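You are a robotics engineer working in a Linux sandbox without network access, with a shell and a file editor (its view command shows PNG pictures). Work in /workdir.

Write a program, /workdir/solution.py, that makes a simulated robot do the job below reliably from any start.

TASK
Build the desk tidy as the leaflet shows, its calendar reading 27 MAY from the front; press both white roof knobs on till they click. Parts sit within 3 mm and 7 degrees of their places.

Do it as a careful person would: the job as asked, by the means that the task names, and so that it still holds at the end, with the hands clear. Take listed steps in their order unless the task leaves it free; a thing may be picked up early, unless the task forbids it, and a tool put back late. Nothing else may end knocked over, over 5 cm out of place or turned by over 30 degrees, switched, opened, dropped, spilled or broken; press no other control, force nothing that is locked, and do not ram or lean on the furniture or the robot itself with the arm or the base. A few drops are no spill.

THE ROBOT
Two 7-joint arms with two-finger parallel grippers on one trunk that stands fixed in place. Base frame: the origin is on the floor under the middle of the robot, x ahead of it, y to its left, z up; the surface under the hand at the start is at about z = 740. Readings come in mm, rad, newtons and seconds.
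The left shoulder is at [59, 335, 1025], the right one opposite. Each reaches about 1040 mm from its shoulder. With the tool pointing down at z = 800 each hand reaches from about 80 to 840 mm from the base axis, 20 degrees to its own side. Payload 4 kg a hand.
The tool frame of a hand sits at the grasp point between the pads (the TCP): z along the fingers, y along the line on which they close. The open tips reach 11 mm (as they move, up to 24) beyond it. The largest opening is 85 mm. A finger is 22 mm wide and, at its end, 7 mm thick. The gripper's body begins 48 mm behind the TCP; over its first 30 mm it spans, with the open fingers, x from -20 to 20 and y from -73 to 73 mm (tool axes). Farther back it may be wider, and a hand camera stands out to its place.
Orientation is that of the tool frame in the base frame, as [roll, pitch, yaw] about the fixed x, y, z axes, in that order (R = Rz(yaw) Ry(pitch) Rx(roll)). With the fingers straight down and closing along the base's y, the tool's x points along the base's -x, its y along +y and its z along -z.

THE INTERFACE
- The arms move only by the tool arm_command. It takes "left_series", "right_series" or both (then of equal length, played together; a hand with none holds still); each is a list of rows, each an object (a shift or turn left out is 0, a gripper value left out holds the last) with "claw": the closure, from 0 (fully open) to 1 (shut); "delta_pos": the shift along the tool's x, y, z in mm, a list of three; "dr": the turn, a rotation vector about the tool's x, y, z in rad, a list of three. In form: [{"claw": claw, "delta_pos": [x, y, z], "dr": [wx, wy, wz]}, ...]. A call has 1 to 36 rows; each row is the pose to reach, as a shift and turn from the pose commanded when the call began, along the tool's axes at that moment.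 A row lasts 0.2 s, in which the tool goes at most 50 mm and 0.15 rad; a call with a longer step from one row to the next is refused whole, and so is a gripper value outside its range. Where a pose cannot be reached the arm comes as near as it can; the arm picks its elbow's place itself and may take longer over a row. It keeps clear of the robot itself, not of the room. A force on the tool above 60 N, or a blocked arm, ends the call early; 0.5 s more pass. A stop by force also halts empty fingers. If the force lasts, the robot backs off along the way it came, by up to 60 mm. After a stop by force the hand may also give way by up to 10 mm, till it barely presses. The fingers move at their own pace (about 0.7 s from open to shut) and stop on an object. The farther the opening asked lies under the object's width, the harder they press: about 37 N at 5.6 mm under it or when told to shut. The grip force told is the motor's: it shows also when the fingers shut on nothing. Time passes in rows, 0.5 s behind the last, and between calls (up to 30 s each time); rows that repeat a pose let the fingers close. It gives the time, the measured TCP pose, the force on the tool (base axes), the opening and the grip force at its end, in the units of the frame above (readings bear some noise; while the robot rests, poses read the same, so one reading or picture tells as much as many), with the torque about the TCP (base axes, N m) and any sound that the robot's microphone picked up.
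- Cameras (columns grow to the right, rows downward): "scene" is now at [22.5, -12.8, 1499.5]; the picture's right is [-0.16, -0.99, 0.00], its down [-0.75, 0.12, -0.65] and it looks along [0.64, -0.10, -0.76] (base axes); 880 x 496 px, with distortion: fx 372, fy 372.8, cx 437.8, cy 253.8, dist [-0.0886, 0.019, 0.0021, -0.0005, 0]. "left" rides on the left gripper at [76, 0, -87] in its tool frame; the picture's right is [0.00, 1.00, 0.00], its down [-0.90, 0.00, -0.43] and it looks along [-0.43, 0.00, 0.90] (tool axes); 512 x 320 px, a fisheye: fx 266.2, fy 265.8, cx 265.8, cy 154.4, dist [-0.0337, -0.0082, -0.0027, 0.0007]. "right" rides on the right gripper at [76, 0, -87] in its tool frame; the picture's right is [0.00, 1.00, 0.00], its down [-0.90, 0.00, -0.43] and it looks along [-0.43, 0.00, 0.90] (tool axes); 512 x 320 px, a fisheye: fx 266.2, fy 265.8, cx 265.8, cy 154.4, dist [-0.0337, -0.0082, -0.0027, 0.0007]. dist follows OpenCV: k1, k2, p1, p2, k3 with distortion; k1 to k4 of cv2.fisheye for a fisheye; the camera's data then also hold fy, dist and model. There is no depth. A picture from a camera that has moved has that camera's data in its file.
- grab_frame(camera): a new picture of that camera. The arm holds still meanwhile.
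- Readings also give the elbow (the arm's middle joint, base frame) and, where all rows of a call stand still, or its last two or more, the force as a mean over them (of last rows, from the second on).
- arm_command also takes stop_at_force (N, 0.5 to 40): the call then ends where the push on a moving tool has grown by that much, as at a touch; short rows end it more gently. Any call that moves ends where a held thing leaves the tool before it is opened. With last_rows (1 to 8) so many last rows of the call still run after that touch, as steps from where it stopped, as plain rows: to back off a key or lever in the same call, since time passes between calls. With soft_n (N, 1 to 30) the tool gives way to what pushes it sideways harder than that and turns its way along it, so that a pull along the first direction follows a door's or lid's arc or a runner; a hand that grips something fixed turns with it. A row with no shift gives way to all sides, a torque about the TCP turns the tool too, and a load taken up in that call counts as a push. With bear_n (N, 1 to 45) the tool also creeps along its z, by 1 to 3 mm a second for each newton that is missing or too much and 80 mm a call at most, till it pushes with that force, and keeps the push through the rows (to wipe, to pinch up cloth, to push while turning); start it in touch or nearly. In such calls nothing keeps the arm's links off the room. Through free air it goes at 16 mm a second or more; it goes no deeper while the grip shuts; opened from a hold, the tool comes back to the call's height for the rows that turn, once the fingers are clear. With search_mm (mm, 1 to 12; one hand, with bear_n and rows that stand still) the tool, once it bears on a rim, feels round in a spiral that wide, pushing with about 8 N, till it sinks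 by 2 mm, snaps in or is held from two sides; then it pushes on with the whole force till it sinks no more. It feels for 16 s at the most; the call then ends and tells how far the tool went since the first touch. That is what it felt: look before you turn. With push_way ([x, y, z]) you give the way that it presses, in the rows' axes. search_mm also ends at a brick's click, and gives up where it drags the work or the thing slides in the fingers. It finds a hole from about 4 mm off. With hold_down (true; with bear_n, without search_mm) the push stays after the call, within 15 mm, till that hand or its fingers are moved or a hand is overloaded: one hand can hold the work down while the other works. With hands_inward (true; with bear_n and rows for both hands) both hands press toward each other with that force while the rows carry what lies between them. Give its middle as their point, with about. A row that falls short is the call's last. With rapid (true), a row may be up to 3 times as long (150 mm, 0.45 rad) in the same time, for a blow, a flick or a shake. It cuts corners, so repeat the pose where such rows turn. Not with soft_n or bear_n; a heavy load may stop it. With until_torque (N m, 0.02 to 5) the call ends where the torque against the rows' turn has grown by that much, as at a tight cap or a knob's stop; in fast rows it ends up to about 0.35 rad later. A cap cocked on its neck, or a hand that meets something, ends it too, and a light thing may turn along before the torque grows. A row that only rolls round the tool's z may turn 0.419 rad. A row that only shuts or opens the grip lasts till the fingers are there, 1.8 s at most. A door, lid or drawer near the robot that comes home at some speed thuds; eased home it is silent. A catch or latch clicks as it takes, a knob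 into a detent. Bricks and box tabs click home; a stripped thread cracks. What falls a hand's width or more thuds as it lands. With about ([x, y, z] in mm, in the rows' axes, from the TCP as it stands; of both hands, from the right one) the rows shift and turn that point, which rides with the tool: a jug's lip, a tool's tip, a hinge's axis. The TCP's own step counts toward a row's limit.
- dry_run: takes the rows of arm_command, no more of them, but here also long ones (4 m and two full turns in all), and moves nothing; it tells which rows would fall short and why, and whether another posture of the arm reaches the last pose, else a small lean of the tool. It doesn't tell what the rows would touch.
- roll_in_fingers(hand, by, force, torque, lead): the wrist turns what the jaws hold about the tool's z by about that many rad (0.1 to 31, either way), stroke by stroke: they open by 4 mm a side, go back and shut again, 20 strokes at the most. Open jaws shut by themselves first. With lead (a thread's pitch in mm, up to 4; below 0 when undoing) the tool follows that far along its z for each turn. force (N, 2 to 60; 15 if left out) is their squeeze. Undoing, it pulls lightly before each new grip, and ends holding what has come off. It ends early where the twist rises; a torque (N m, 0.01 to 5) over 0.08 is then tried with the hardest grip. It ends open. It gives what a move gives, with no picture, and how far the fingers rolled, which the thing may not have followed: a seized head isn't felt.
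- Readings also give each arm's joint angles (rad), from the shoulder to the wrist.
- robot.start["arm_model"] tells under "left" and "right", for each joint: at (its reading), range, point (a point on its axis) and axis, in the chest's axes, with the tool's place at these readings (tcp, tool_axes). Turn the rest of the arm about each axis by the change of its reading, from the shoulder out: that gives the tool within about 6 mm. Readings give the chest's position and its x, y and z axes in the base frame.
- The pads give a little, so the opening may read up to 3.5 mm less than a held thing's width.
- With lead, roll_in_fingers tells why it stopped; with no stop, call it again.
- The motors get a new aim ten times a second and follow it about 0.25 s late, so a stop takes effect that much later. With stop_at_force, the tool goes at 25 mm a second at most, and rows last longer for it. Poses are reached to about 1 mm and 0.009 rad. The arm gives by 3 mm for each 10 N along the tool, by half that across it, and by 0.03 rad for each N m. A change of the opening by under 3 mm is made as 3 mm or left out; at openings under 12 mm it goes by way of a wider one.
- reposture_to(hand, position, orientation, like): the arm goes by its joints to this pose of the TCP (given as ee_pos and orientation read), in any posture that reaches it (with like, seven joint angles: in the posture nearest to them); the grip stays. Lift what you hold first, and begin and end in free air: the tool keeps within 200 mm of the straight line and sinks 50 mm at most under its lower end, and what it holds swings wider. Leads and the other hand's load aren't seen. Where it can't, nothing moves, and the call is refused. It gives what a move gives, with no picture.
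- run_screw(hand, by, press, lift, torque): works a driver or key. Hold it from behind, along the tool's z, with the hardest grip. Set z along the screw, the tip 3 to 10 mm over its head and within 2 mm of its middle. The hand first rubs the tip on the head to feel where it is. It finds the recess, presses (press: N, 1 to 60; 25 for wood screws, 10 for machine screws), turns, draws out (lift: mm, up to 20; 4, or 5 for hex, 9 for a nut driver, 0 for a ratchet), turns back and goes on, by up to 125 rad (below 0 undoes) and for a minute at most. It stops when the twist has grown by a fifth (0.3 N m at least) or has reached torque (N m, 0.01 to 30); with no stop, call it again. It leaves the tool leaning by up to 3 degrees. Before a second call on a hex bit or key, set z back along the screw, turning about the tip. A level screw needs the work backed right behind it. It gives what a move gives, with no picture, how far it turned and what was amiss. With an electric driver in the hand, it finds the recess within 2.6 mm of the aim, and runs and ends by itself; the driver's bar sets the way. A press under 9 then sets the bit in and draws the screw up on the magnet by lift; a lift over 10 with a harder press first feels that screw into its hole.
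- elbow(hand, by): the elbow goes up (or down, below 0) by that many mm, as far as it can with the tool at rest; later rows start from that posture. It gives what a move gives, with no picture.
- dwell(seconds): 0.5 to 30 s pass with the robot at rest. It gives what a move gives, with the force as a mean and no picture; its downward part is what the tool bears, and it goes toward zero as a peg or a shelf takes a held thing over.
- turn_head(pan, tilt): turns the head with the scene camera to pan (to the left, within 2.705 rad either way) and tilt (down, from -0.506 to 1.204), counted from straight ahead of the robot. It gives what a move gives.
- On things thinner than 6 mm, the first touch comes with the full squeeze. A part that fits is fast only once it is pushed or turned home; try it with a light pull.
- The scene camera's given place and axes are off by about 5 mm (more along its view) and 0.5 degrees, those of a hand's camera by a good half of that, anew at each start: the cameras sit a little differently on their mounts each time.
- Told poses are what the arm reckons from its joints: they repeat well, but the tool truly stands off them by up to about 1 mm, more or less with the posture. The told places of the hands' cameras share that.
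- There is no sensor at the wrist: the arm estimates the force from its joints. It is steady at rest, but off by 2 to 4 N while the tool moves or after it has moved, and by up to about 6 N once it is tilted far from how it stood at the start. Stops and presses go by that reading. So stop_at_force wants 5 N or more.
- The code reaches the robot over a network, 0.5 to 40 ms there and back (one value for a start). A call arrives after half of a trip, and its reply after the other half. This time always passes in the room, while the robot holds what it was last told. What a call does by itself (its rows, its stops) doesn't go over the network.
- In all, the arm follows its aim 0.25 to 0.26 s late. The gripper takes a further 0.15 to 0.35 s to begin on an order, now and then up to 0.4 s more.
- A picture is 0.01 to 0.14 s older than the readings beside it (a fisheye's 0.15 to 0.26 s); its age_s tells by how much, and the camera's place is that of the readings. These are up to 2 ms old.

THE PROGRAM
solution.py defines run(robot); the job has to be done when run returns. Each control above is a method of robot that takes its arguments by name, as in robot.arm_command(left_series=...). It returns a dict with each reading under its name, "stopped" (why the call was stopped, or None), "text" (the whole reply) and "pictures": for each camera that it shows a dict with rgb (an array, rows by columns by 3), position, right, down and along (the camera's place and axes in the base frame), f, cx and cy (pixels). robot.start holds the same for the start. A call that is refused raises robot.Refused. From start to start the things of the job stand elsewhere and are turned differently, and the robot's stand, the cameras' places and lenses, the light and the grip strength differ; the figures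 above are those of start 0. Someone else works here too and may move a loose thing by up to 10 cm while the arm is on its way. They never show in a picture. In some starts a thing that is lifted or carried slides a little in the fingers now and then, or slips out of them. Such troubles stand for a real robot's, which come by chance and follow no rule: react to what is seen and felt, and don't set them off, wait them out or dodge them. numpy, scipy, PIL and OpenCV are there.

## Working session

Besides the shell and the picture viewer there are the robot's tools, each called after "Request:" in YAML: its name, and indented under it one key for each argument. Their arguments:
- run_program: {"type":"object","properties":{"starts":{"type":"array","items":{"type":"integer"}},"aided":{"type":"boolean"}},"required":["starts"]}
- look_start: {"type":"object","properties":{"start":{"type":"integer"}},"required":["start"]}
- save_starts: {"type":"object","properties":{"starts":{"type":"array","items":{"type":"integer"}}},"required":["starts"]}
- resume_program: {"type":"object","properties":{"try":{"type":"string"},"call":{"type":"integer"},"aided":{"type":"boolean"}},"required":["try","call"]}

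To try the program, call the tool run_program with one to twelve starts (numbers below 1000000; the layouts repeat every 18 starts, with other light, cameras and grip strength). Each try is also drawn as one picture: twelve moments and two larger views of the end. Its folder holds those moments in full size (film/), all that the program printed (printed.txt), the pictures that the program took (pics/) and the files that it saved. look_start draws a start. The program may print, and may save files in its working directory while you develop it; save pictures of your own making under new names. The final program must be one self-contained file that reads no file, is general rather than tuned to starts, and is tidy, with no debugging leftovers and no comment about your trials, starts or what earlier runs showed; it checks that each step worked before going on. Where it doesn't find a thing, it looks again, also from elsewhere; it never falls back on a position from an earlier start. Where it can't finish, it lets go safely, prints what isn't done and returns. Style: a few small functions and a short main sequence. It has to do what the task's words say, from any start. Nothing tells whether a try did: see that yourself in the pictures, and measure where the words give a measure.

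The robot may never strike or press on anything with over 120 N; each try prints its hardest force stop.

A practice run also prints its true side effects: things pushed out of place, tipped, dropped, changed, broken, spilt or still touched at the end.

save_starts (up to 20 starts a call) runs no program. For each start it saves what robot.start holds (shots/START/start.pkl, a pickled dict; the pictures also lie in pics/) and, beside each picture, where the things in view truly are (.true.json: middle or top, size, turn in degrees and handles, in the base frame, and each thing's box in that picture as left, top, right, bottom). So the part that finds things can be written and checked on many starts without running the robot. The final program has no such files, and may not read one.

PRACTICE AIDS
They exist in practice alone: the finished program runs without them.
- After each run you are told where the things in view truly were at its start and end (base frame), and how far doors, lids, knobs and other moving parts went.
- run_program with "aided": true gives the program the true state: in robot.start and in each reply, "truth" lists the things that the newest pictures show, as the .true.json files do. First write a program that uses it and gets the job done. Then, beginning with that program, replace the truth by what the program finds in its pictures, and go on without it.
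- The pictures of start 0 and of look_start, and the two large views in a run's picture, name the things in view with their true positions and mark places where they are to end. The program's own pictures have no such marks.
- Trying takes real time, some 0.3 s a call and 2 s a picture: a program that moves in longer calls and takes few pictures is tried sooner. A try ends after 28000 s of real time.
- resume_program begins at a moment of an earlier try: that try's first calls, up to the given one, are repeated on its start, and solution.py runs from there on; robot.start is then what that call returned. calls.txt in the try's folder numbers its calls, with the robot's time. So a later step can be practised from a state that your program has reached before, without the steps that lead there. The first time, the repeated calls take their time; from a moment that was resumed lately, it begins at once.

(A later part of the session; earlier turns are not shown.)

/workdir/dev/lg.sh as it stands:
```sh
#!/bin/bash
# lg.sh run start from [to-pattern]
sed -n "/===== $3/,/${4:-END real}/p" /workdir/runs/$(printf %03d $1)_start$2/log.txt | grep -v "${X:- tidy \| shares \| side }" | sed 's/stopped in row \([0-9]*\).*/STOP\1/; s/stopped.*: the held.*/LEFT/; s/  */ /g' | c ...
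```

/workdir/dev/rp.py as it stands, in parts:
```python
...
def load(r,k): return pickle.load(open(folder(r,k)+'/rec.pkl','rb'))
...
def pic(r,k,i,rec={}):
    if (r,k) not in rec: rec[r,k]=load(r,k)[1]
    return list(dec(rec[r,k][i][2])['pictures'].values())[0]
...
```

```bash
cd /workdir/dev; for k in 23 18; do echo "#### $k"; ./lg.sh 15 $k roof | cut -c1-260 | head -70; done
```

```text
#### 23
169@304 ===== roof
176@314 settle roof 0.95 0.94 0.93 [ 738.6 -327.41 757.49] [-0. 0.01 1. ]
176@314 plan roof right slack 0.00 w 58 final True tilts [1. 0.]
179@318 settle roof 0.89 0.77 0.92 [ 738.62 -327.08 757.4 ] [0. 0. 1.]
182@323 grip 58 58.00
196@344 held [0.89 0.56] 0.90 [ 0.4 1.02 0.17 0. -0.18 -0.26]
198@348 lower (0,0) 0.28 [-1.8 1.3 2.5] None
206@355 SITS roof 0.99 [-0.66 0.13 0.84 -0.18 0.12 0.31]
206@355 ===== left knob
214@366 settle left knob 0.89 0.80 0.46 [ 538.97 -390.99 753.31] [0. 0. 1.]
214@366 plan left knob right slack 0.00 w 16.70 final True tilts [0. 0.]
217@369 settle left knob 0.85 0.78 0.49 [ 538.81 -391.03 753.31] [ 0. -0. 1.]
220@373 grip 16.70 16.80
232@386 held [0.78 0.8 0.78] 0.07 [ 0. -1.54 0.13 0. -0. -0. ]
234@390 lower (0,0) 1.04 [-1.2 3.4 3.8] None
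235@393 bear {} [-5.3 -2.9 31.5] None None ["right joints allow a turn about the tool's z of: [3.491, -3.84]", 'chest position: [-0.7, -0.2,
235@393 pressed [-1.57 1.13 -0.06] [-1.82 1.23 16.79]
242@406 SOUND ['snap']
242@406 bear {} [-8.4 -5.4 40.6] snap None ['chest position: [-0.8, -0.4, 1024.9]', 'chest axes: [[1.0, 0.0, 0.0009], [0.0, 1.0, 0.0002], [-
242@406 poked [ 2.63 0.74 15.59]
249@411 SITS left knob 0.99 [-0.92 -0.05 1.15 0. -0. 0. ]
249@411 ===== flower
256@423 settle flower 0.90 0.87 0.72 [624.65 118.58 767.55] [-0.01 0. 1. ]
256@423 plan flower left slack 0.00 w 6 final True tilts [1. 0.]
261@433 settle flower 0.83 0.68 0.71 [624.14 118.6 767.45] [-0.01 -0.01 1. ]
264@437 grip 6 6.00
278@452 held [0.69 0.68] 0.68 [-0.69 -0.38 -0.17 0.02 -0.03 -0.66]
280@457 lower (0,0) 0.42 [-0.5 0.8 4.5] None
288@463 SITS flower 0.80 [-0.45 0.48 -0.69 0.08 0.16 0.22]
288@463 ===== drop 0
295@472 settle right knob 0.81 0.78 0.66 [ 701.46 -420.48 753.31] [-0. 0. 1.]
295@472 plan right knob right slack 0.00 w 16.70 final True tilts [0. 0.]
298@476 settle right knob 0.81 0.78 0.58 [ 701.5 -420.6 753.33] [-0. 0. 1.]
301@480 grip 16.70 16.80
304@483 dropping at [ 701.07 -420.56 798.63]
309@489 blobs [(np.float32(0.36), np.float64(742.0), np.float64(-414.0)), (np.float32(0.32), np.float64(991.0), np.float64(-45.0)), (np.floa
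312@492 locate 2.05
315@497 locate 1.44
318@508 locate 0.68
318@508 settle right knob 0.05 0.00 0.35 [ 715.53 -360.42 849.39] [-0.98 -0.11 0.14]
321@524 locate 0.27
321@524 settle right knob 0.63 0.00 0.66 [ 673.99 -373.08 754.84] [-0.59 0.29 0.75]
324@534 blobs [(np.float32(0.68), np.float64(754.0), np.float64(-345.0)), (np.float32(0.6), np.float64(694.0), np.float64(-399.0)), (np.floa
327@536 locate 2.11
330@543 locate 1.71
333@555 locate 1.70
333@555 settle right knob 0.62 0.17 0.78 [ 674.21 -373.89 754.63] [-0.42 0.19 -0.89]
336@572 locate 1.77
336@572 settle right knob 0.67 0.26 0.78 [ 674.5 -373.1 755.29] [0.46 0.14 0.88]
336@572 found at [ 674.5 -373.1 755.29]
339@578 closeup [263.59 153.05]
342@585 closeup [263.78 153.95]
345@590 closeup [263.04 153.96]
348@598 closeup [262.4 152.75]
348@598 ===== drop 1
354@602 settle right knob 0.71 0.62 0.55 [ 674.77 -372.92 755.95] [0.46 0.14 0.88]
354@602 plan right knob right slack 0.00 w 16.70 final True tilts [15. 15.]
357@609 settle right knob 0.83 0.68 0.46 [ 674.77 -372.34 755.15] [0.46 0.14 0.88]
360@614 grip 16.70 16.30
363@617 dropping at [ 674.49 -372.42 861. ]
364@618 SOUND ['thud']
368@624 blobs [(np.float32(0.54), np.float64(700.0), np.float64(-318.0)), (np.float32(0.51), np.float64(652.0), np.float64(-390.0)), (np.flo
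371@627 locate 1.84
374@634 locate 1.52
377@646 locate 1.84
377@646 settle right knob 0.75 0.62 0.68 [ 656.59 -385.57 754.98] [-0.6 -0.74 0.29]
377@646 found at [ 656.59 -385.57 754.98]
380@651 closeup [263.27 152.37]
385@662 closeup [263.79 153. ]
390@670 closeup [263.34 152.98]
#### 18
189@322 ===== roof
196@333 settle roof 0.96 0.95 0.96 [ 787.96 -277.08 757.4 ] [-0. -0. 1.]
196@333 plan roof right slack -15.00 w 58 final True tilts [15. 15.]
199@337 settle roof 0.92 0.89 0.96 [ 787.92 -276.94 757.32] [-0. -0. 1.]
202@342 grip 58 0.00
202@342 missed None 10.24
204@345 MISHAP the fingers missed it
210@351 settle roof 0.92 0.90 0.97 [ 782.95 -272.34 757.5 ] [-0. 0. 1.]
210@351 plan roof right slack 0.00 w 58 final True tilts [15. 15.]
213@361 settle roof 0.92 0.89 0.97 [ 783.24 -271.84 756.86] [-0. -0.01 1. ]
216@366 grip 58 58.00
230@383 held [0.83 0.83] 0.83 [ 0.18 0.47 0.17 0. -0.05 -0.03]
232@388 lower (0,0) 0.51 [-1.4 -1.5 4.8] None
240@394 SITS roof 0.89 [-0.42 0.24 0.51 -0.17 -0.51 0.07]
240@394 ===== left knob
247@405 settle left knob 0.82 0.75 0.42 [ 538.92 -430.53 749.25] [-0. 0. 1.]
247@405 plan left knob right slack 0.00 w 16.70 final True tilts [0. 0.]
250@408 settle left knob 0.86 0.78 0.45 [ 538.89 -430.53 749.45] [-0. -0. 1.]
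253@412 grip 16.70 16.80
264@424 held [0.88 0.88 0.88] 0.10 [-0. 0.4 0.01 -0. 0. 0. ]
266@428 lower (0,0) 2.80 [-2.4 -2.6 7.2] None
267@430 SOUND ['snap']
267@430 bear {} [-7.6 -4.3 31.7] snap None ['chest position: [-0.6, -0.3, 1024.7]', 'chest axes: [[1.0, 0.0, 0.0006], [0.0, 1.0, 0.0001], [-
267@430 pressed [-2.99 1.17 -2.1 ] [-3.1 1.16 17.05]
274@442 bear {} [-10.4 -6.3 40.1] None None ["right joints allow a turn about the tool's z of: [4.363, -2.967]", 'chest position: [-1.0, -0.
274@442 poked [ 2.52 0.42 15.44]
281@447 SITS left knob 0.80 [-0.4 0.29 0.65 -0. 0. 0. ]
281@447 ===== right knob
288@456 settle right knob 0.68 0.42 0.59 [ 929.97 -332.44 747.31] [ 0. -0. 1.]
288@456 plan right knob right slack 0.00 w 16.70 final True tilts [30. 30.]
291@460 settle right knob 0.75 0.42 0.48 [ 929.93 -332.34 747.32] [-0. 0. 1.]
294@465 grip 16.70 16.80
306@481 held [0.54 0.54 0.52] 0.66 [ 0.02 -0.69 -0.22 -0. 0. -0. ]
308@485 lower (0,0) 1.15 [-0.9 -2.2 7.6] None
309@488 SOUND ['snap']
309@488 bear {} [-5.7 -5.4 32. ] snap None ['chest position: [-0.4, -0.2, 1024.9]', 'chest axes: [[1.0, 0.0, 0.0006], [0.0, 1.0, 0.0001], [-
309@488 pressed [-1.85 0.41 -1.31] [-4.81 -5.41 18.81]
314@495 STOPPED reposture_to LEFT
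314@495 MISHAP the right arm was stopped
322@503 settle right knob 0.35 0.23 0.25 [471.04 -30.05 850.89] [-0. 0. 1.]
328@510 settle right knob 0.25 0.07 0.06 [472.67 -40.86 849.89] [-0. 0. 1.]
328@510 blobs [(np.float32(0.07), np.float64(710.0), np.float64(-460.0)), (np.float32(0.07), np.float64(518.0), np.float64(-109.0)), (np.flo
331@515 blobs [(np.float32(0.46), np.float64(605.0), np.float64(365.0)), (np.float32(0.31), np.float64(863.0), np.float64(194.0)), (np.float
335@526 locate 1.88
338@531 locate 1.23
341@538 locate 0.98
341@538 settle right knob 0.20 0.06 0.57 [670.8 369.64 751.79] [-0.5 0.82 0.28]
345@555 locate 0.40
345@555 settle right knob 0.16 0.00 0.60 [670.71 367.59 753.18] [0.89 0.1 0.45]
350@566 locate 1.79
353@571 locate 1.58
358@584 locate 0.31
358@584 settle right knob 0.22 0.15 0.44 [865.47 187.21 776.79] [ 0.13 0.94 -0.3 ]
363@604 locate 0.28
363@604 settle right knob 0.16 0.07 0.41 [864.23 186.76 777.3 ] [ 0.24 -0.09 0.97]
368@627 blobs [(np.float32(0.28), np.float64(647.0), np.float64(200.0)), (np.float32(0.2), np.float64(800.0), np.float64(374.0)), (np.float3
371@637 blobs [(np.float32(0.38), np.float64(758.0), np.float64(380.0)), (np.float32(0.18), np.float64(761.0), np.float64(296.0)), (np.float
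374@643 locate 2.29
377@653 locate 1.04
380@660 locate 0.64
380@660 settle right knob 0.24 0.00 0.35 [726.52 336.58 850.61] [ 0.27 0.96 -0.08]
383@666 locate 0.43
383@666 settle right knob 0.42 0.00 0.49 [653.22 365.21 753.33] [0.05 0.92 0.4 ]
387@677 blobs [(np.float32(0.12), np.float64(434.0), np.float64(-280.0)), (np.float32(0.12), np.float64(458.0), np.float64(-286.0)), (np.flo
390@680 blobs [(np.float32(0.14), np.float64(686.0), np.float64(-367.0)), (np.float32(0.12), np.float64(464.0), np.float64(-283.0)), (np.flo
393@683 blobs [(np.float32(0.2), np.float64(644.0), np.float64(-403.0)), (np.float32(0.09), np.float64(776.0), np.float64(-358.0)), (np.floa
396@687 blobs [(np.float32(0.37), np.float64(635.0), np.float64(-370.0)), (np.float32(0.03), np.float64(557.0), np.float64(-274.0)), (np.flo
399@690 locate 1.86
402@698 locate 1.62
405@710 locate 0.51
```

```bash
cd /workdir/runs; grep -h "bear\|SOUND" 015_start23/log.txt | cut -c1-700 | head; cat 015_start24/log.txt | cut -c1-160
```

```text
235@393 bear {} [-5.3 -2.9 31.5] None None ["right joints allow a turn about the tool's z of: [3.491, -3.84]", 'chest position: [-0.7, -0.2, 1024.8]', 'chest axes: [[1.0, 0.0, 0.0006], [0.0, 1.0, 0.0002], [-0.0006, -0.0002, 1.0]]', 'head pan, tilt: [-0.051, 0.899]']
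242@406 SOUND ['snap']
242@406 bear {} [-8.4 -5.4 40.6] snap None ['chest position: [-0.8, -0.4, 1024.9]', 'chest axes: [[1.0, 0.0, 0.0009], [0.0, 1.0, 0.0002], [-0.0009, -0.0002, 1.0]]', 'head pan, tilt: [-0.051, 0.899]', 'heard: snap']
364@618 SOUND ['thud']
19@64 tidy 0.12 [0.1] [860.44   4.68 753.88] 102.57
19@64 tidy 0.12 [0.1] [857.11  13.12 751.79] -81.22
37@109 tidy 0.22 [0.2] [872.12  26.26 747.6 ] 89.50
37@109 tidy 0.34 [0.3] [871.74  24.46 750.18] -88.73
55@153 tidy 0.29 [0.3] [866.82  22.73 750.17] -89.51
55@153 tidy 0.28 [0.3] [866.83  23.02 750.06] 90.37
58@162 END real 269.72
```

```bash
cd /workdir/dev; python3 rp.py 15 18 305 316; python3 - <<'E'
from rp import *
s,rec=load(15,18)
print(rec[313][2]['stopped']); print(rec[313][1])
E
for k in 20 21 25 26 27; do echo "#### $k"; ./lg.sh 15 $k "left knob" | grep -v "locate\|blobs" | cut -c1-110 | head -32; done
```

```text
305 grab_frame right    
306 arm_command right 2 [464.7 -25.8 901.5] [-179.7  -30.   -35.5] w16.8 F[-0.2 -0.3  1.4]  482.2
307 arm_command right 13 [465.3 -25.4 872. ] [-179.6  -30.1  -35.5] w16.8 F[-0.9 -2.2  7.6]  485.3
308 arm_command right 10 [465.4 -23.7 869.5] [-179.4  -30.5  -35.8] w16.8 F[-5.7 -5.4 32. ]  487.8
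309 arm_command right 1 [465.5 -23.6 869.5] [-179.4  -30.5  -35.8] w16.8 F[-5.6 -5.3 31.9]  488.5
310 arm_command right 1 [465.9 -23.7 869.6] [-179.6  -30.5  -35.7] w23.2 F[-0.4 -1.7  2.9]  490.4
311 arm_command right 2 [465.1 -25.6 879.6] [-179.9  -30.   -35.6] w23.2 F[ 1.2 -1.7  1.2]  491.4
312 arm_command right 1 [464.6 -24.7 882.7] [-179.7  -30.   -35.6] w0.0 F[-0.1 -1.5  5. ]  493.0
313 reposture_to right  [466.5 -32.5 883.2] [-178.7  -21.7  -52.2] w0.0 F[-0.4 -1.4  1.9] stopped (right 494.6
314 arm_command right 1 [465.  -30.6 883.2] [-178.8  -21.5  -51.9] w85.1 F[-1.8 -0.3  1.8]  496.4
315 reposture_to right  [466.6 -32.5 910.6] [-178.7  -21.5  -51.9] w85.1 F[-0.1 -1.  -1.3]  497.4
stopped (right hand): the held thing left the tool; the commanded pose is now the measured one
{'hand': 'right', 'position': [470.3020178373292, -29.04087886948886, 892.0629166191858], 'orientation': [-3.14065751885028, 0.0028097851252608663, -1.6671854963632766], 'like': [0.6314452138906874, 0.6121492947942803, -0.0, 1.5208100103345534, -0.0017469746311384669, 1.006066627088204, -2.2976989587487946]}
#### 20
220@382 ===== left knob
228@393 settle left knob 0.64 0.50 0.51 [ 868.4 -402.45 747.31] [ 0. -0. 1.]
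228@393 plan left knob right slack 0.00 w 16.70 final True tilts [30. 30.]
231@399 settle left knob 0.76 0.50 0.44 [ 868.39 -402.45 747.31] [ 0. -0. 1.]
234@404 grip 16.70 16.90
246@422 held [0.5 0.45 0.45] 0.66 [-0.01 -0.06 -0.12 -0. 0. 0. ]
248@426 lower (0,0) 1.48 [-2.3 0.6 4.6] None
249@428 SOUND ['snap']
249@428 bear {} [-10. -3.7 31.3] snap None ['chest position: [-0.8, 0.0, 1024.7]', 'chest axes: [[1.0, 0.0, 0.
249@428 pressed [-2.16 0.77 0.38] [ 5.21 0.72 20.69]
256@439 STOPPED reposture_to LEFT
256@439 MISHAP the right arm was stopped
263@444 settle left knob 0.97 0.95 0.33 [614.51 11.66 859.93] [-0. -0. 1.]
263@444 plan left knob right slack 0.00 w 16.70 final True tilts [0. 0.]
266@447 settle left knob 0.92 0.85 0.39 [614.46 11.84 860.25] [-0. -0. 1.]
269@452 grip 16.70 16.60
298@501 TROUBLE the left knob would not go in its place
298@501 ===== right knob
300@512 SOUND ['pop']
302@513 held [0.62 0.65 0.65] 0.17 [ 0. -0. 0.18 0. -0. -0. ]
316@531 settle right knob 0.80 0.70 0.54 [ 703.49 -536.34 747.66] [-0. 0. 1.]
316@531 plan right knob right slack 0.00 w 16.70 final True tilts [0. 0.]
319@534 settle right knob 0.68 0.42 0.60 [ 703.36 -536.48 747.3 ] [ 0. -0. 1.]
322@544 grip 16.70 16.90
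355@601 held [0.5 0.12 0.5 ] 0.05 [ 0.03 -4.46 0.06 0. 0. -0. ]
368@620 settle right knob 0.88 0.80 0.56 [404.49 195.72 747.3 ] [-0. -0. 1.]
368@620 plan right knob left slack 0.00 w 16.70 final True tilts [15. 15.]
371@622 settle right knob 0.87 0.78 0.65 [404.42 195.85 747.31] [-0. 0. 1.]
374@627 grip 16.70 16.90
404@687 TROUBLE the right knob would not go in its place
404@687 ===== flower
409@702 held [0.72 0.72 0.7 ] 0.00 [ 0.04 -0.11 0.08 0. 0. -0. ]
#### 21
300@492 ===== left knob
309@505 settle left knob 0.71 0.50 0.75 [ 438.16 -147.23 747.3 ] [-0. 0. 1.]
309@505 plan left knob right slack 0.00 w 16.70 final True tilts [0. 0.]
312@508 settle left knob 0.71 0.50 0.71 [ 438.2 -147.08 747.31] [-0. -0. 1.]
315@514 grip 16.70 16.80
327@527 held [0.76 0.76 0.73] 0.10 [ 0.01 0.35 0.37 0. -0. -0. ]
329@531 lower (0,0) 1.90 [ 0.6 -0.5 5.4] None
330@534 SOUND ['snap']
330@534 bear {} [-4.5 -4.1 31.5] snap None ['chest position: [-0.6, -0.2, 1024.8]', 'chest axes: [[1.0, 0.0, 0
330@534 pressed [-1.81 1.13 -0.7 ] [-2.17 0.93 17.95]
337@546 bear {} [-5.7 -3.4 39.4] None None ["right joints allow a turn about the tool's z of: [4.189, -2.618]"
337@546 poked [2.57 0.83 7.03]
344@552 SITS left knob 0.16 [ 0.44 1.83 1.25 -0. -0. -0. ]
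351@563 settle left knob 0.30 0.23 0.08 [517.01 114.55 849.18] [-0. 0. 1.]
366@598 settle left knob 0.16 0.00 0.26 [ 681.76 -133.56 830.78] [-0.15 0.89 -0.42]
371@616 settle left knob 0.25 0.15 0.25 [ 689.07 -151.87 815.39] [-0.69 -0.72 -0.11]
380@637 settle left knob 0.07 0.00 0.47 [ 612.15 -246.08 842.01] [0.89 0.05 0.44]
383@653 settle left knob 0.09 0.00 0.44 [ 609.31 -247.63 835.32] [-0.1 0.39 -0.92]
392@678 settle left knob 0.00 0.00 0.30 [ 584.65 -216.02 825.37] [-0.99 0.11 0.12]
395@693 settle left knob 0.03 0.00 0.24 [ 562.13 -173.66 790.48] [-0.55 -0.04 0.84]
408@728 settle left knob 0.06 0.00 0.42 [531.2 383.81 766.32] [-0.18 -0.97 0.19]
411@740 settle left knob 0.07 0.00 0.39 [530.16 378.73 772.63] [0.19 0.81 0.55]
421@775 settle left knob 0.10 0.05 0.27 [ 684.36 -253.5 793.21] [0.51 0.63 0.59]
424@786 settle left knob 0.02 0.00 0.50 [ 642.54 -300.23 848.22] [-0.83 0.18 0.52]
434@816 settle left knob 0.16 0.00 0.37 [520.62 362.68 782.99] [ 0.37 -0.76 -0.53]
438@832 settle left knob 0.31 0.00 0.32 [519.79 354.33 771.84] [ 0.59 -0.24 -0.77]
456@871 settle left knob 0.13 0.00 0.46 [ 673.78 -224.25 794.6 ] [ 0.57 -0.71 -0.42]
459@888 settle left knob 0.14 0.00 0.34 [ 673.5 -224.56 794.47] [-0.79 -0.27 0.56]
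468@912 settle left knob 0.11 0.00 0.19 [ 239.87 -217.8 820.45] [-0.03 0.69 0.72]
471@918 settle left knob 0.25 0.06 0.28 [205.21 -65.87 775.23] [ 0.76 -0.24 0.61]
486@950 settle left knob 0.11 0.00 0.50 [ 709.63 -246.05 846.06] [-0.52 0.58 -0.62]
489@967 settle left knob 0.08 0.00 0.50 [ 709.62 -246.16 845.85] [-0.47 0.44 -0.76]
#### 25
200@356 ===== left knob
208@366 settle left knob 0.74 0.72 0.58 [ 529.97 -360.49 753.31] [-0. 0. 1.]
208@366 plan left knob right slack 0.00 w 16.70 final True tilts [0. 0.]
211@370 settle left knob 0.76 0.72 0.58 [ 529.92 -360.54 753.31] [-0. -0. 1.]
214@375 grip 16.70 16.80
225@386 held [0.92 0.92 0.95] 0.17 [ 0. -1.35 0.07 0. 0. -0. ]
227@391 lower (0,0) 1.37 [-2.8 -0.4 4.7] None
228@393 SOUND ['snap']
228@393 bear {} [-6.3 -7.1 32.1] snap None ['chest position: [-0.4, -0.3, 1024.6]', 'chest axes: [[1.0, 0.0, 0
228@393 pressed [-2.75 0.71 -0.84] [-2.68 0.45 16.5 ]
235@404 bear {} [-5.6 -7.4 38.9] None None ["right joints allow a turn about the tool's z of: [4.189, -3.142]"
235@404 poked [ 2.57 0.36 15.89]
242@410 SITS left knob 0.69 [-0.31 0.64 0.73 -0. 0. -0. ]
242@410 ===== right knob
249@418 settle right knob 0.91 0.82 0.45 [ 780.95 -358.01 747.31] [0. 0. 1.]
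249@418 plan right knob right slack 0.00 w 16.70 final True tilts [15. 15.]
252@421 settle right knob 0.84 0.72 0.37 [ 781.13 -358.19 747.31] [-0. 0. 1.]
255@426 grip 16.70 16.80
266@441 held [0.78 0.78 0.82] 0.05 [-0.01 0.15 -0.03 -0. 0. 0. ]
268@445 lower (0,0) 0.92 [ 0.5 -0.6 3.5] None
269@448 SOUND ['snap']
269@448 bear {} [-5.8 -5.2 32.8] snap None ['chest position: [-0.5, -0.1, 1024.7]', 'chest axes: [[1.0, 0.0, 0
269@448 pressed [-1.93 1.04 -2.06] [-1.63 -2.56 18.44]
275@458 STOPPED reposture_to LEFT
275@458 MISHAP the right arm was stopped
282@464 settle right knob 0.20 0.14 0.23 [378.51 26.81 846.6 ] [-0. 0. 1.]
299@506 settle right knob 0.09 0.00 0.07 [674.09 254.58 815.26] [ 0.14 -0.14 0.98]
304@518 settle right knob 0.28 0.20 0.44 [794.34 254.34 828.54] [ 0.12 -0.98 0.18]
315@542 settle right knob 0.26 0.18 0.80 [766.58 255.65 758.04] [-0.42 -0.18 0.89]
318@556 settle right knob 0.26 0.16 0.71 [763.03 254.9 756.19] [-0.81 -0.13 -0.58]
327@582 settle right knob 0.08 0.00 0.00 [808.99 336.64 786.83] [-0.78 -0.46 0.42]
346@653 settle right knob 0.21 0.09 0.58 [547.56 457.09 791.63] [-0.92 -0.17 0.35]
#### 26
207@362 ===== left knob
214@371 settle left knob 1.00 1.00 0.24 [ 862.77 -315.45 747.3 ] [0. 0. 1.]
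214@371 plan left knob right slack 0.00 w 16.70 final True tilts [30. 30.]
219@378 settle left knob 0.91 0.75 0.38 [ 862.72 -315.62 747.27] [0. 0. 1.]
222@383 grip 16.70 16.80
233@394 held [0.59 0.55 0.6 ] 0.64 [-0.01 -0.49 -0.25 -0. 0. -0. ]
235@399 lower (0,0) 0.79 [-1.6 0.4 6.5] None
236@401 SOUND ['snap']
236@401 bear {} [-6.7 -2.6 30.7] snap None ['chest position: [-0.5, -0.2, 1024.9]', 'chest axes: [[1.0, 0.0, 0
236@401 pressed [-1.95 0.36 -1.85] [ 3.85 3.94 18.47]
241@410 STOPPED reposture_to LEFT
241@410 MISHAP the right arm was stopped
248@419 settle left knob 0.23 0.18 0.11 [443.05 71.2 853.7 ] [-0. 0. 1.]
263@452 settle left knob 0.12 0.00 0.44 [506.57 363.93 764.7 ] [-0.09 -0.42 0.9 ]
268@471 settle left knob 0.13 0.00 0.43 [496.71 330.54 758.77] [-0.1 0.54 -0.84]
277@492 settle left knob 0.10 0.03 0.58 [601.93 355.73 790.8 ] [ 0.42 0.01 -0.91]
280@505 settle left knob 0.36 0.00 0.31 [590.44 357.08 828.94] [-0.42 0.12 0.9 ]
299@541 settle left knob 0.12 0.00 0.44 [ 708.07 -266.39 826.47] [-1. -0.07 0.02]
302@558 settle left knob 0.26 0.00 0.18 [ 673.34 -240.06 827.52] [-0.03 -0.48 -0.88]
314@581 settle left knob 0.16 0.07 0.38 [ 710.84 -251.78 801.25] [-0.4 -0.92 0.02]
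317@591 settle left knob 0.13 0.03 0.35 [ 713.71 -250.71 800.75] [0.78 0.1 0.61]
329@620 settle left knob 0.33 0.29 0.58 [ 635.83 -292.11 804.06] [0.16 0.58 0.8 ]
332@630 settle left knob 0.18 0.00 0.64 [ 537.13 -343.71 827.66] [0.65 0.22 0.73]
347@660 settle left knob 0.11 0.00 0.68 [ 745.73 -254.75 808.84] [-0.92 -0.22 0.32]
350@677 settle left knob 0.20 0.00 0.59 [ 649.88 -181.48 839.27] [-0.59 0.6 0.54]
367@716 settle left knob 0.07 0.00 0.48 [506.68 354.25 797.3 ] [ 0.04 -0.21 0.98]
372@732 settle left knob 0.12 0.00 0.58 [510.74 361.59 788.2 ] [-0.76 -0.63 -0.14]
381@752 settle left knob 0.19 0.15 0.57 [514.67 372.55 777.99] [ 0.13 0.48 -0.87]
384@763 settle left knob 0.15 0.00 0.58 [514.66 372.45 778.03] [-0.04 0.67 0.74]
388@773 travel right 3 -9.56 18
388@773 viewpoint the right arm has no free way
388@773 travel right 3 1.13 18
#### 27
191@327 ===== left knob
199@338 settle left knob 0.91 0.82 0.49 [ 443.56 -264.12 749.52] [-0. 0. 1.]
199@338 plan left knob right slack 0.00 w 16.70 final True tilts [15. 15.]
202@340 settle left knob 0.82 0.80 0.48 [ 442.61 -265.26 747.32] [0. 0. 1.]
205@345 grip 16.70 16.80
217@359 held [0.85 0.85 0.85] 0.07 [-0. -0.51 -0.1 -0. -0. 0. ]
219@363 lower (0,0) 0.53 [-3.1 0.4 4. ] None
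220@366 SOUND ['snap']
220@366 bear {} [-10.9 -2.8 31.8] snap None ['chest position: [-0.4, -0.3, 1024.8]', 'chest axes: [[1.0, 0.0, 
220@366 pressed [-1.96 0.1 -2.27] [-0.07 2.73 17.73]
227@381 STOPPED arm_command STOP9
227@381 bear {} [-1. 3.2 3. ] None STOP9
227@381 poked [ 4.48 0.16 16.75]
234@386 SITS left knob 0.12 [-0.9 0.71 -0.34 -0. -0. 0. ]
240@391 settle left knob 0.85 0.80 0.56 [538.2 50.27 877.2 ] [0. 0.01 1. ]
240@391 plan left knob right slack 0.00 w 16.70 final True tilts [0. 0.]
243@394 settle left knob 0.83 0.68 0.57 [537.95 51.07 878.22] [0. 0.01 1. ]
246@399 grip 16.70 16.80
255@412 SOUND ['pop']
266@427 held [0.94 0.94 0.94] 0.04 [ 0.02 -0.84 -0.15 -0. -0. -0. ]
268@431 lower (0,0) -2.02 [-2.3 2.5 1.2] None
269@434 bear {} [-3.1 2.3 0.8] None None ['chest position: [0.1, 0.1, 1025.1]', 'chest axes: [[1.0, 0.0, 0.0],
269@434 pressed [ -0.2 -0.54 -62.22] [ -0.02 -0.45 -44.69]
276@446 bear {} [-3.7 2.2 1.4] None None ['chest position: [0.1, 0.1, 1025.1]', 'chest axes: [[1.0, 0.0, 0.0],
276@446 poked [ 0.29 -0.41 62.17]
283@452 SITS left knob 0.09 [ 0.03 2.53 0.14 -0. 0. 0. ]
283@452 TROUBLE the left knob would not go in its place
283@452 ===== flower
290@465 settle flower 0.87 0.87 0.69 [576.11 216.98 767.5 ] [ 0.01 -0.01 1. ]
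290@465 plan flower left slack 0.00 w 6 final True tilts [1. 0.]
293@469 settle flower 0.87 0.85 0.69 [576.23 217.01 767.45] [ 0.01 -0.02 1. ]
296@474 grip 6 6.10
```

```bash
cd /workdir/dev; python3 - <<'E'
from rp import *
s,rec=load(15,18)
for i in (264,265,266,267,268,269,270,271,272,273,274):
    n,kw,rep=rec[i]
    r=kw.get('right_series')
    print(i,n,{k:v for k,v in kw.items() if k not in('right_series','like','orientation')}, r and (len(r),np.array(r[-1]['delta_pos']),r[-1].get('claw')), np.array(rep['right_ee_pos']),rep['right_grip_width'],rep['right_contact_force'],rep['time_s'])
print([l for l in rec[266][2]['text'].split('\n') if not l.startswith(('left_','right_','chest','head'))])
print([l for l in rec[273][2]['text'].split('\n') if not l.startswith(('left_','right_','chest','head'))])
E
python3 rp.py 15 20 246 272 tall | cut -c1-190
```

```text
264 arm_command {} (2, array([ 0.06, -0.03, -3.26]), None) [480.4  54.7 898.4] 16.8 [-1.8, -1.9, 0.3] 424.7
265 arm_command {'stop_at_force': 10} (13, array([ 0. , -0. , 30.7]), None) [481.4  55.9 872.5] 16.8 [-2.4, -2.6, 7.2] 427.8
266 arm_command {'bear_n': 32, 'push_way': [0.0017853377393509038, 0.0024059794546615336, 0.9999955119059397]} (10, array([0, 0, 0]), None) [481.7  57.7 867.6] 16.8 [-7.6, -4.3, 31.7] 430.3
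267 arm_command {} (1, array([0., 0., 0.]), None) [481.7  57.7 867.6] 16.8 [-7.5, -4.1, 31.6] 431.0
268 arm_command {} (1, array([0., 0., 0.]), 0.7211764705882353) [482.4  58.  867.5] 23.9 [-1.4, -0.2, 0.7] 433.1
269 arm_command {} (2, array([  0.34,   0.01, -24.  ]), None) [481.2  55.  870.6] 23.9 [-1.4, -0.1, -0.1] 434.1
270 arm_command {} (1, array([0., 0., 0.]), 1.0) [480.7  55.  870.5] 16.8 [-1.2, -0.3, 1.1] 435.3
271 reposture_to {'hand': 'right', 'position': [480.27121341493887, 54.733502564928855, 891.9399835437006]} None [480.6  54.5 892.1] 16.8 [-3.5, -2.5, -0.6] 437.6
272 arm_command {'stop_at_force': 10} (5, array([ 0.  ,  0.03, 11.  ]), None) [480.5  54.4 880.8] 16.8 [-3.5, -0.5, 1.7] 439.1
273 arm_command {'bear_n': 40, 'push_way': [0.00034245408766807084, 0.002975915711794775, 0.9999955133153723]} (10, array([0, 0, 0]), None) [480.9  57.2 867.5] 16.8 [-10.4, -6.3, 40.1] 441.6
274 arm_command {} (2, array([ -2.4 ,  -0.27, -24.45]), None) [480.   53.9 867.7] 16.8 [-0.8, 2.2, 1.1] 442.5
['time_s: 430.3', "right joints allow a turn about the tool's z of: [3.84, -3.491]", 'heard: snap']
['time_s: 441.6', "right joints allow a turn about the tool's z of: [4.363, -2.967]"]
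246 arm_command right 2 [613.7   2.7 898.7] [179.9 -29.9  90.8] w16.9 F[1.3 1.2 1.1]  ([622.0, 7.0, 799.0], -89.0, 0) ([623.0, -68.0, 799.0], -89.0, 0) 422.8
247 arm_command right 13 [613.9   3.5 871.9] [179.8 -30.3  90.9] w16.9 F[-2.3  0.6  4.6]  ([622.0, 8.0, 799.0], -89.0, 0) ([623.0, -68.0, 799.0], -89.0, 0) 425.9
248 arm_command right 10 [614.2   4.7 870.7] [179.4 -31.2  91.4] w16.9 F[-10.   -3.7  31.3]  ([623.0, 8.0, 799.0], -90.0, 1) ([623.0, -68.0, 799.0], -89.0, 1) 428.5
249 arm_command right 1 [614.2   4.9 870.7] [179.4 -31.2  91.4] w16.9 F[-9.7 -3.6 31.3]  ([623.0, 8.0, 799.0], -90.0, 1) ([623.0, -67.0, 799.0], -89.0, 1) 429.2
250 arm_command right 1 [613.9   4.1 870.6] [179.7 -31.3  91.2] w23.0 F[-0.7  1.   0.6]  ([623.0, 8.0, 799.0], -90.0, 1) ([623.0, -68.0, 799.0], -89.0, 0) 431.1
251 arm_command right 2 [614.1   3.4 874.7] [179.8 -30.3  91.2] w23.0 F[ 0.2  0.9 -0.5]  ([623.0, 8.0, 799.0], -90.0, 0) ([623.0, -68.0, 799.0], -89.0, 0) 432.3
252 arm_command right 1 [613.8   3.5 874.3] [179.8 -30.3  90.7] w15.5 F[-0.8  0.8  0. ]  ([623.0, 8.0, 799.0], -90.0, 0) ([623.0, -68.0, 799.0], -89.0, 0) 433.8
253 reposture_to right  [614.4   4.8 910.3] [179.5 -31.2  91.1] w15.5 F[-0.1  0.1  0.1]  ([623.0, 10.0, 835.0], -90.0, 1) ([624.0, -68.0, 799.0], -89.0, 0) 434.8
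254 reposture_to right  [612.9   9.7 909.6] [-179.7   -0.3   91. ] w15.1 F[-1.5  2.4  1.9]  ([623.0, 4.0, 833.0], -81.0, 1) ([623.0, -68.0, 799.0], -89.0, 0) 437.3
255 reposture_to right  [614.5   9.7 892.4] [-179.8   -0.4   91. ] w0.0 F[-0.7  0.1  1.3] stopped (right ([623.0, 6.0, 809.0], -86.0, 1) ([623.0, -68.0, 799.0], -90.0, 0) 438.6
256 arm_command right 1 [614.6   9.9 892.3] [-179.8   -0.4   91. ] w85.3 F[-0.3  0.2  2. ]  ([623.0, 7.0, 808.0], -90.0, 2) ([623.0, -68.0, 799.0], -89.0, 0) 440.2
257 reposture_to right  [613.4  14.3 915.3] [179.8   7.3  99.9] w85.3 F[-0.5  0.  -0.6]  ([623.0, 7.0, 808.0], -90.0, 2) ([623.0, -68.0, 799.0], -89.0, 0) 441.4
258 dwell     ([623.0, 7.0, 808.0], -90.0, 2) ([623.0, -68.0, 799.0], -89.0, 0) 442.4
259 grab_frame right    ([623.0, 7.0, 808.0], -90.0, 2) ([623.0, -68.0, 799.0], -89.0, 0) 
260 arm_command right 2 [562.   14.  925.5] [179.7   7.3  99.9] w85.3 F[-0.9 -0.9  1.6]  ([623.0, 7.0, 808.0], -90.0, 2) ([623.0, -68.0, 799.0], -89.0, 0) 443.4
261 dwell     ([623.0, 7.0, 808.0], -90.0, 2) ([623.0, -68.0, 799.0], -89.0, 0) 444.4
262 grab_frame right    ([623.0, 7.0, 808.0], -90.0, 2) ([623.0, -68.0, 799.0], -89.0, 0) 
263 reposture_to right  [614.1  11.9 904.9] [-179.7   -0.3   90.9] w85.3 F[-1.  -1.3  0.6]  ([623.0, 7.0, 808.0], -90.0, 2) ([623.0, -68.0, 799.0], -89.0, 0) 445.8
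264 dwell     ([623.0, 7.0, 808.0], -90.0, 2) ([623.0, -68.0, 799.0], -89.0, 0) 446.9
265 grab_frame right    ([623.0, 7.0, 808.0], -90.0, 2) ([623.0, -68.0, 799.0], -89.0, 0) 
266 arm_command right 2 [614.4  11.6 905.9] [-179.9   -0.4   90.9] w33.1 F[-1.1 -0.7  1. ]  ([623.0, 7.0, 808.0], -90.0, 2) ([623.0, -68.0, 799.0], -89.0, 0) 448.7
267 arm_command right 6 [614.7  12.1 878.4] [-179.9   -0.4   90.9] w32.8 F[-0.7  0.   2.3]  ([623.0, 7.0, 808.0], -90.0, 2) ([623.0, -68.0, 799.0], -89.0, 0) 450.4
268 arm_command right 1 [614.7  12.2 878.6] [-179.9   -0.4   91. ] w16.6 F[-0.5  0.1  2.7]  ([623.0, 7.0, 808.0], -90.0, 2) ([623.0, -68.0, 799.0], -89.0, 0) 451.7
269 arm_command right 3 [614.1  11.9 891. ] [-179.8   -0.5   90.9] w16.6 F[-1.  -0.5 -0.8]  ([622.0, 8.0, 820.0], -90.0, 1) ([622.0, -68.0, 810.0], -89.0, 1) 452.8
270 arm_command right 2 [614.4  11.9 914. ] [-179.8   -0.5   90.9] w16.6 F[-0.5 -0.9 -0.8]  ([622.0, 7.0, 844.0], -90.0, 2) ([622.0, -68.0, 833.0], -90.0, 1) 453.8
271 reposture_to right  [614.4  10.1 912.7] [-179.7   -0.6   30.8] w16.6 F[-0.8  0.4  0.1]  ([615.0, 1.0, 842.0], -150.0, 1) ([549.0, -36.0, 831.0], -150.0, 1) 457.5
```

```bash
cd /workdir/dev; python3 rp.py 15 18 196 205; for k in 19 20 22; do ./lg.sh 15 $k roof "===== left knob" | grep -v "locate\|blobs"| cut -c1-120 | head -22; done; grep -A40 CRASH ../runs/015_start19/log.txt | grep -A1 "solution" | grep -v "^--" | cut -c1-150 | tail -22
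```

```text
196 reposture_to right  [ 787.7 -278.7  804.6] [ 179.6   14.8 -105.1] w85.1 F[-2.4 -0.2  1.8]  335.7
197 dwell     336.7
198 grab_frame right    
199 arm_command right 2 [ 788. -279.  805.] [ 179.7   14.8 -105. ] w82.3 F[-2.7  0.   1.7]  338.3
200 arm_command right 7 [ 787.4 -278.7  774.2] [ 179.6   14.8 -105. ] w82.3 F[-1.5  0.2  2.6]  340.2
201 arm_command right 1 [ 789.8 -278.1  785. ] [-179.6   15.2 -104.9] w0.0 F[-2.4  1.3 11.8]  342.1
202 arm_command right 1 [ 789.9 -278.1  784.9] [-179.7   15.2 -104.9] w82.3 F[-1.6  0.   2.2]  344.2
203 arm_command right 2 [ 787.  -279.4  805. ] [ 179.8   15.1 -105. ] w82.3 F[-0.7  0.7  0.2]  345.3
204 reposture_to right  [ 766.9 -306.   857.4] [-164.1    3.8  -72.9] w82.3 F[-1.3 -0.2  1.1]  347.7
162@286 ===== roof
169@296 settle roof 0.83 0.70 0.91 [ 688.32 -277.84 756.94] [0. 0.01 1. ]
169@296 plan roof right slack 0.00 w 58 final True tilts [1. 0.]
172@302 settle roof 0.84 0.69 0.91 [ 688.38 -277.69 757.02] [ 0. -0.02 1. ]
175@306 grip 58 58.10
178@313 SOUND ['thud']
178@313 STOPPED reposture_to LEFT
178@313 MISHAP it slipped out of the fingers
191@340 settle roof 0.98 0.97 0.95 [557.15 -62.72 742.84] [-0. 0. 1.]
191@340 plan roof right slack 0.00 w 58.00 final False tilts [0. 0.]
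194@348 settle roof 0.96 0.93 0.93 [557.06 -62.65 742.89] [0. 0. 1.]
197@354 grip 58.00 58.10
204@362 held [0.86 0.87] 0.66 [-0.29 -0.42 -0.23 0. -0.08 -0.08]
216@379 settle roof 0.90 0.85 0.91 [359.75 267.86 743.04] [ 0. -0. 1.]
216@379 handover 7.83 [ 312. -212. 907.] [ 0.68 -0.18 -0.71] [-0.48 0.13 -0.87]
216@379 plan roof right slack 0.00 w 58 final True tilts [30. 30.]
216@379 plan roof left slack 15.00 w 58.00 final False tilts [45. 45.]
221@387 settle roof 0.84 0.77 0.86 [359.71 268.01 743.15] [ 0. -0. 1.]
224@392 grip 58.00 0.00
224@392 missed None 1.84
226@395 MISHAP the fingers missed it
232@401 settle roof 0.96 0.95 0.97 [375.7 285.81 743.05] [-0. -0. 1.]
168@315 ===== roof
175@326 settle roof 0.99 0.98 0.95 [ 788.12 -277.55 757.39] [-0. -0. 1.]
175@326 plan roof right slack -15.00 w 58 final True tilts [15. 15.]
178@332 settle roof 0.95 0.88 0.95 [ 788.02 -277.13 756.84] [-0. -0. 1.]
181@338 grip 58 0.00
181@338 missed None 10.52
183@341 MISHAP the fingers missed it
189@346 settle roof 0.90 0.89 0.95 [ 785.36 -274.67 756.85] [-0. -0.01 1. ]
189@346 plan roof right slack 0.00 w 58 final True tilts [30. 30.]
192@349 settle roof 0.93 0.89 0.94 [ 785.42 -274.65 756.71] [ 0. -0. 1.]
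195@354 grip 58 58.00
210@371 held [0.79 0.79] 0.91 [ 0.75 0.37 0.06 -0.01 -0.02 -0.16]
212@376 lower (0,0) 0.85 [-1.6 -0.4 7.1] None
220@382 SITS roof 0.92 [-0.17 0.18 0.52 -0.19 0.26 0. ]
220@382 ===== left knob
193@326 ===== roof
200@336 settle roof 0.90 0.90 0.89 [ 788.28 -227.52 758.19] [-0. -0. 1.]
200@336 plan roof right slack -15.00 w 58 final True tilts [15. 15.]
203@341 settle roof 0.89 0.87 0.92 [ 788.23 -227.3 758.11] [ 0. -0. 1.]
206@346 grip 58 0.00
206@346 missed None 10.26
208@349 MISHAP the fingers missed it
214@355 settle roof 0.84 0.83 0.94 [ 783.82 -222.87 758.13] [0. 0. 1.]
214@355 plan roof right slack 0.00 w 58 final True tilts [30. 30.]
217@358 settle roof 0.80 0.72 0.94 [ 783.9 -223.05 758.44] [0. 0.01 1. ]
220@363 grip 58 58.00
234@379 held [0.68 0.68] 0.82 [ 0.85 1.88 -0.05 -0.01 -0.06 -0.5 ]
236@384 lower (0,0) 1.69 [ 0. -0.2 4.8] None
244@391 SITS roof 0.84 [-1.06 0.66 0.46 -0.36 0.5 0.03]
244@391 ===== left knob
  File "solution.py", line 979, in jump
    self.read(self.robot.reposture_to(hand=self.name, position=T[:3, 3].tolist(),
  File "solution.py", line 2117, in call
    out = getattr(self.r, name)(**kw)
  File "solution.py", line 979, in jump
    self.read(self.robot.reposture_to(hand=self.name, position=T[:3, 3].tolist(),
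  File "solution.py", line 2117, in call
    out = getattr(self.r, name)(**kw)
  File "solution.py", line 2192, in run
    _run(_Rec(robot))
```

```bash
cd /workdir/dev; cat util.py; sed -n 1,69p tv.py | grep -n "def " ; rm -f /tmp/a.png; python3 - <<'E'
from rp import *
s,rec=load(15,18)
ims=[pic(15,18,i)['rgb'] for i in range(190,214) if rec[i][0]=='grab_frame']
print([i for i in range(190,214) if rec[i][0]=='grab_frame'])
g=np.vstack([np.hstack(ims[:3]),np.hstack(ims[3:6])]); cv2.imwrite('/tmp/a.png',g[...,::-1])
E
```

```text
import sys,json,glob,os
sys.path.insert(0,'/workdir/dev')
from lib0 import *
def load(f):
    j=json.load(open(f[:-4]+'.json')); j['rgb']=cv2.imread(f)[...,::-1].copy(); return Cam(j)
def tri(cams,uvs):
    A=np.zeros((3,3));b=np.zeros(3)
    for c,uv in zip(cams,uvs):
        d=c.ray(uv)[0];M=np.eye(3)-np.outer(d,d);A+=M;b+=M@c.pos
    P=np.linalg.solve(A,b)
    return P,max(np.linalg.norm(c.project(P)-uv) for c,uv in zip(cams,uvs))
def rect(c,O,ex,ey,w,h,s,interp=cv2.INTER_CUBIC):
    u,v=np.meshgrid(np.arange(int(w*s))/s,np.arange(int(h*s))/s)
    P=np.array(O)+u[...,None]*np.array(ex)+v[...,None]*np.array(ey)
    m=c.project(P).astype(np.float32)
    return cv2.remap(c.rgb,m[...,0],m[...,1],interp),m
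def save(f,im): cv2.imwrite(f,np.ascontiguousarray(np.clip(im,0,255).astype(np.uint8)[...,::-1]))
def data(k):
    D=pickle.load(open(f'/workdir/runs/008_start{k}/data.pkl','rb'))
    for v in D.values():
        for p in v: p['rgb']=cv2.imdecode(np.frombuffer(p['rgb'],np.uint8),1)
    return D
KS=[0,1,2,3,4,5,6,7,8,9,11]
6:def data(k,r=8):
11:def mk(p,mount): 
17:def truth(D,n): return sorted([t for t in D['scene'][0]['truth'] if t['name']==n],key=lambda t:-t['centre'][1])
18:def tpose(t,shape): return pose(t['centre'],Z*t['yaw']*DEG)@pose(-shape.middle)
19:def save(f,im): cv2.imwrite(f,np.ascontiguousarray(np.clip(im,0,255).astype(np.uint8)[...,::-1]))
20:def draw(v,bodies,s=4,crop=None,others=(),size=None,gain=1):
30:def grid(ims,n):
34:def rect(v,O,ex,ey,w,h,s):
37:def calib(D,h):
41:def measure(sets,shape,iters=4,label=''):
65:def onz(v,uv,z):
[192, 195, 198, 206, 209, 212]
```

View /tmp/a.png

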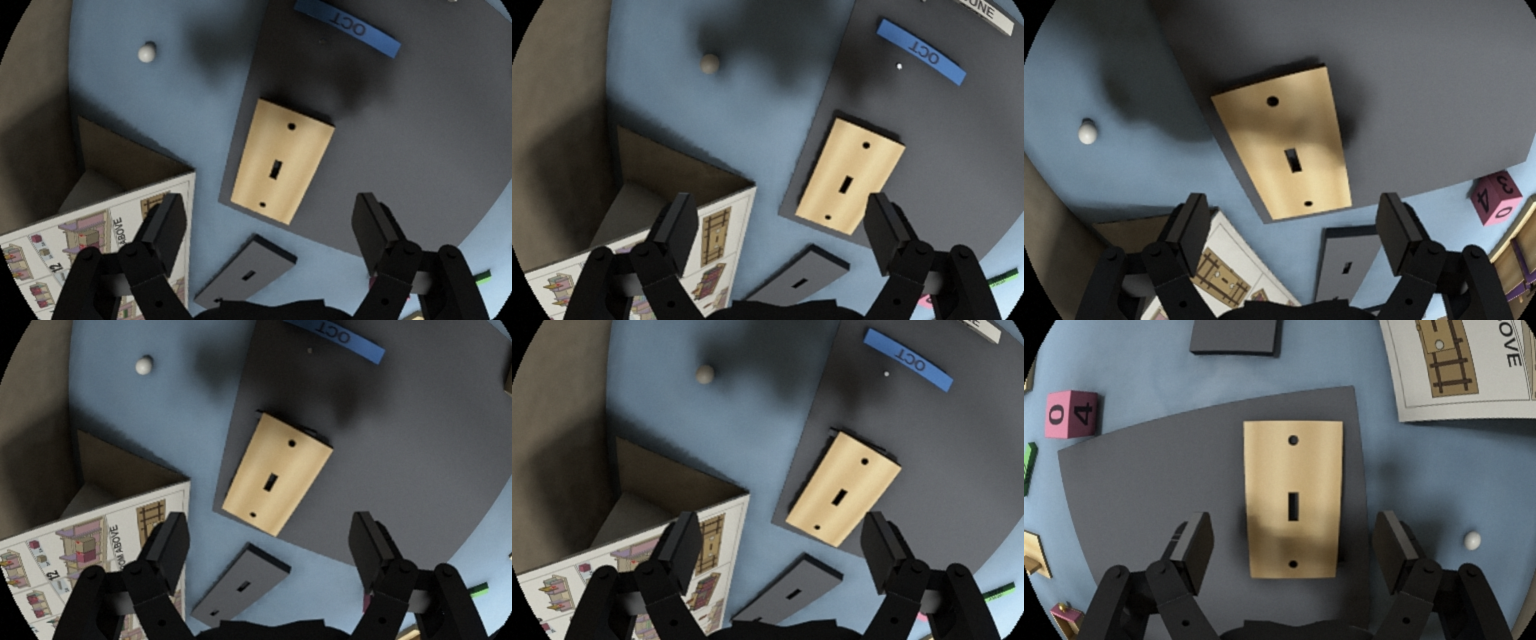

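```bash
cd /workdir/dev; grep -h REFUSED ../runs/015_*/log.txt | cut -c1-260 | sort -k3 | head; tail -45 ../runs/015_start19/log.txt | grep -v "^ " | cut -c1-150 | head -12; rm -f /tmp/a.png; python3 - <<'E'
from rp import *
s,rec=load(15,24)
I=[i for i in range(len(rec)) if rec[i][0]=='grab_frame' and rec[i][1]['camera']=='scene']
print(I)
a=cv2.resize(pic(15,24,I[0])['rgb'][130:380,200:760],None,fx=2,fy=2)
s,rec=load(15,18)
J=[i for i in range(240,300) if rec[i][0]=='grab_frame']
b=np.hstack([pic(15,18,j)['rgb'] for j in (J[-4],J[-3])]); b=np.pad(b,((0,0),(0,a.shape[1]-b.shape[1]),(0,0)))
cv2.imwrite('/tmp/a.png',np.vstack([a,b])[...,::-1])
E
```

```text
245@427 REFUSED reposture_to NaN is not a number from -17.4533 to 17.4533
244@427 REFUSED reposture_to it found no way there; nothing moved
51@119 REFUSED reposture_to it found no way there; nothing moved
52@119 REFUSED reposture_to it found no way there; nothing moved
53@119 REFUSED reposture_to it found no way there; nothing moved
numpy.linalg.LinAlgError: SVD did not converge

245@427 END real 643.49
[3, 21, 39, 57]
```

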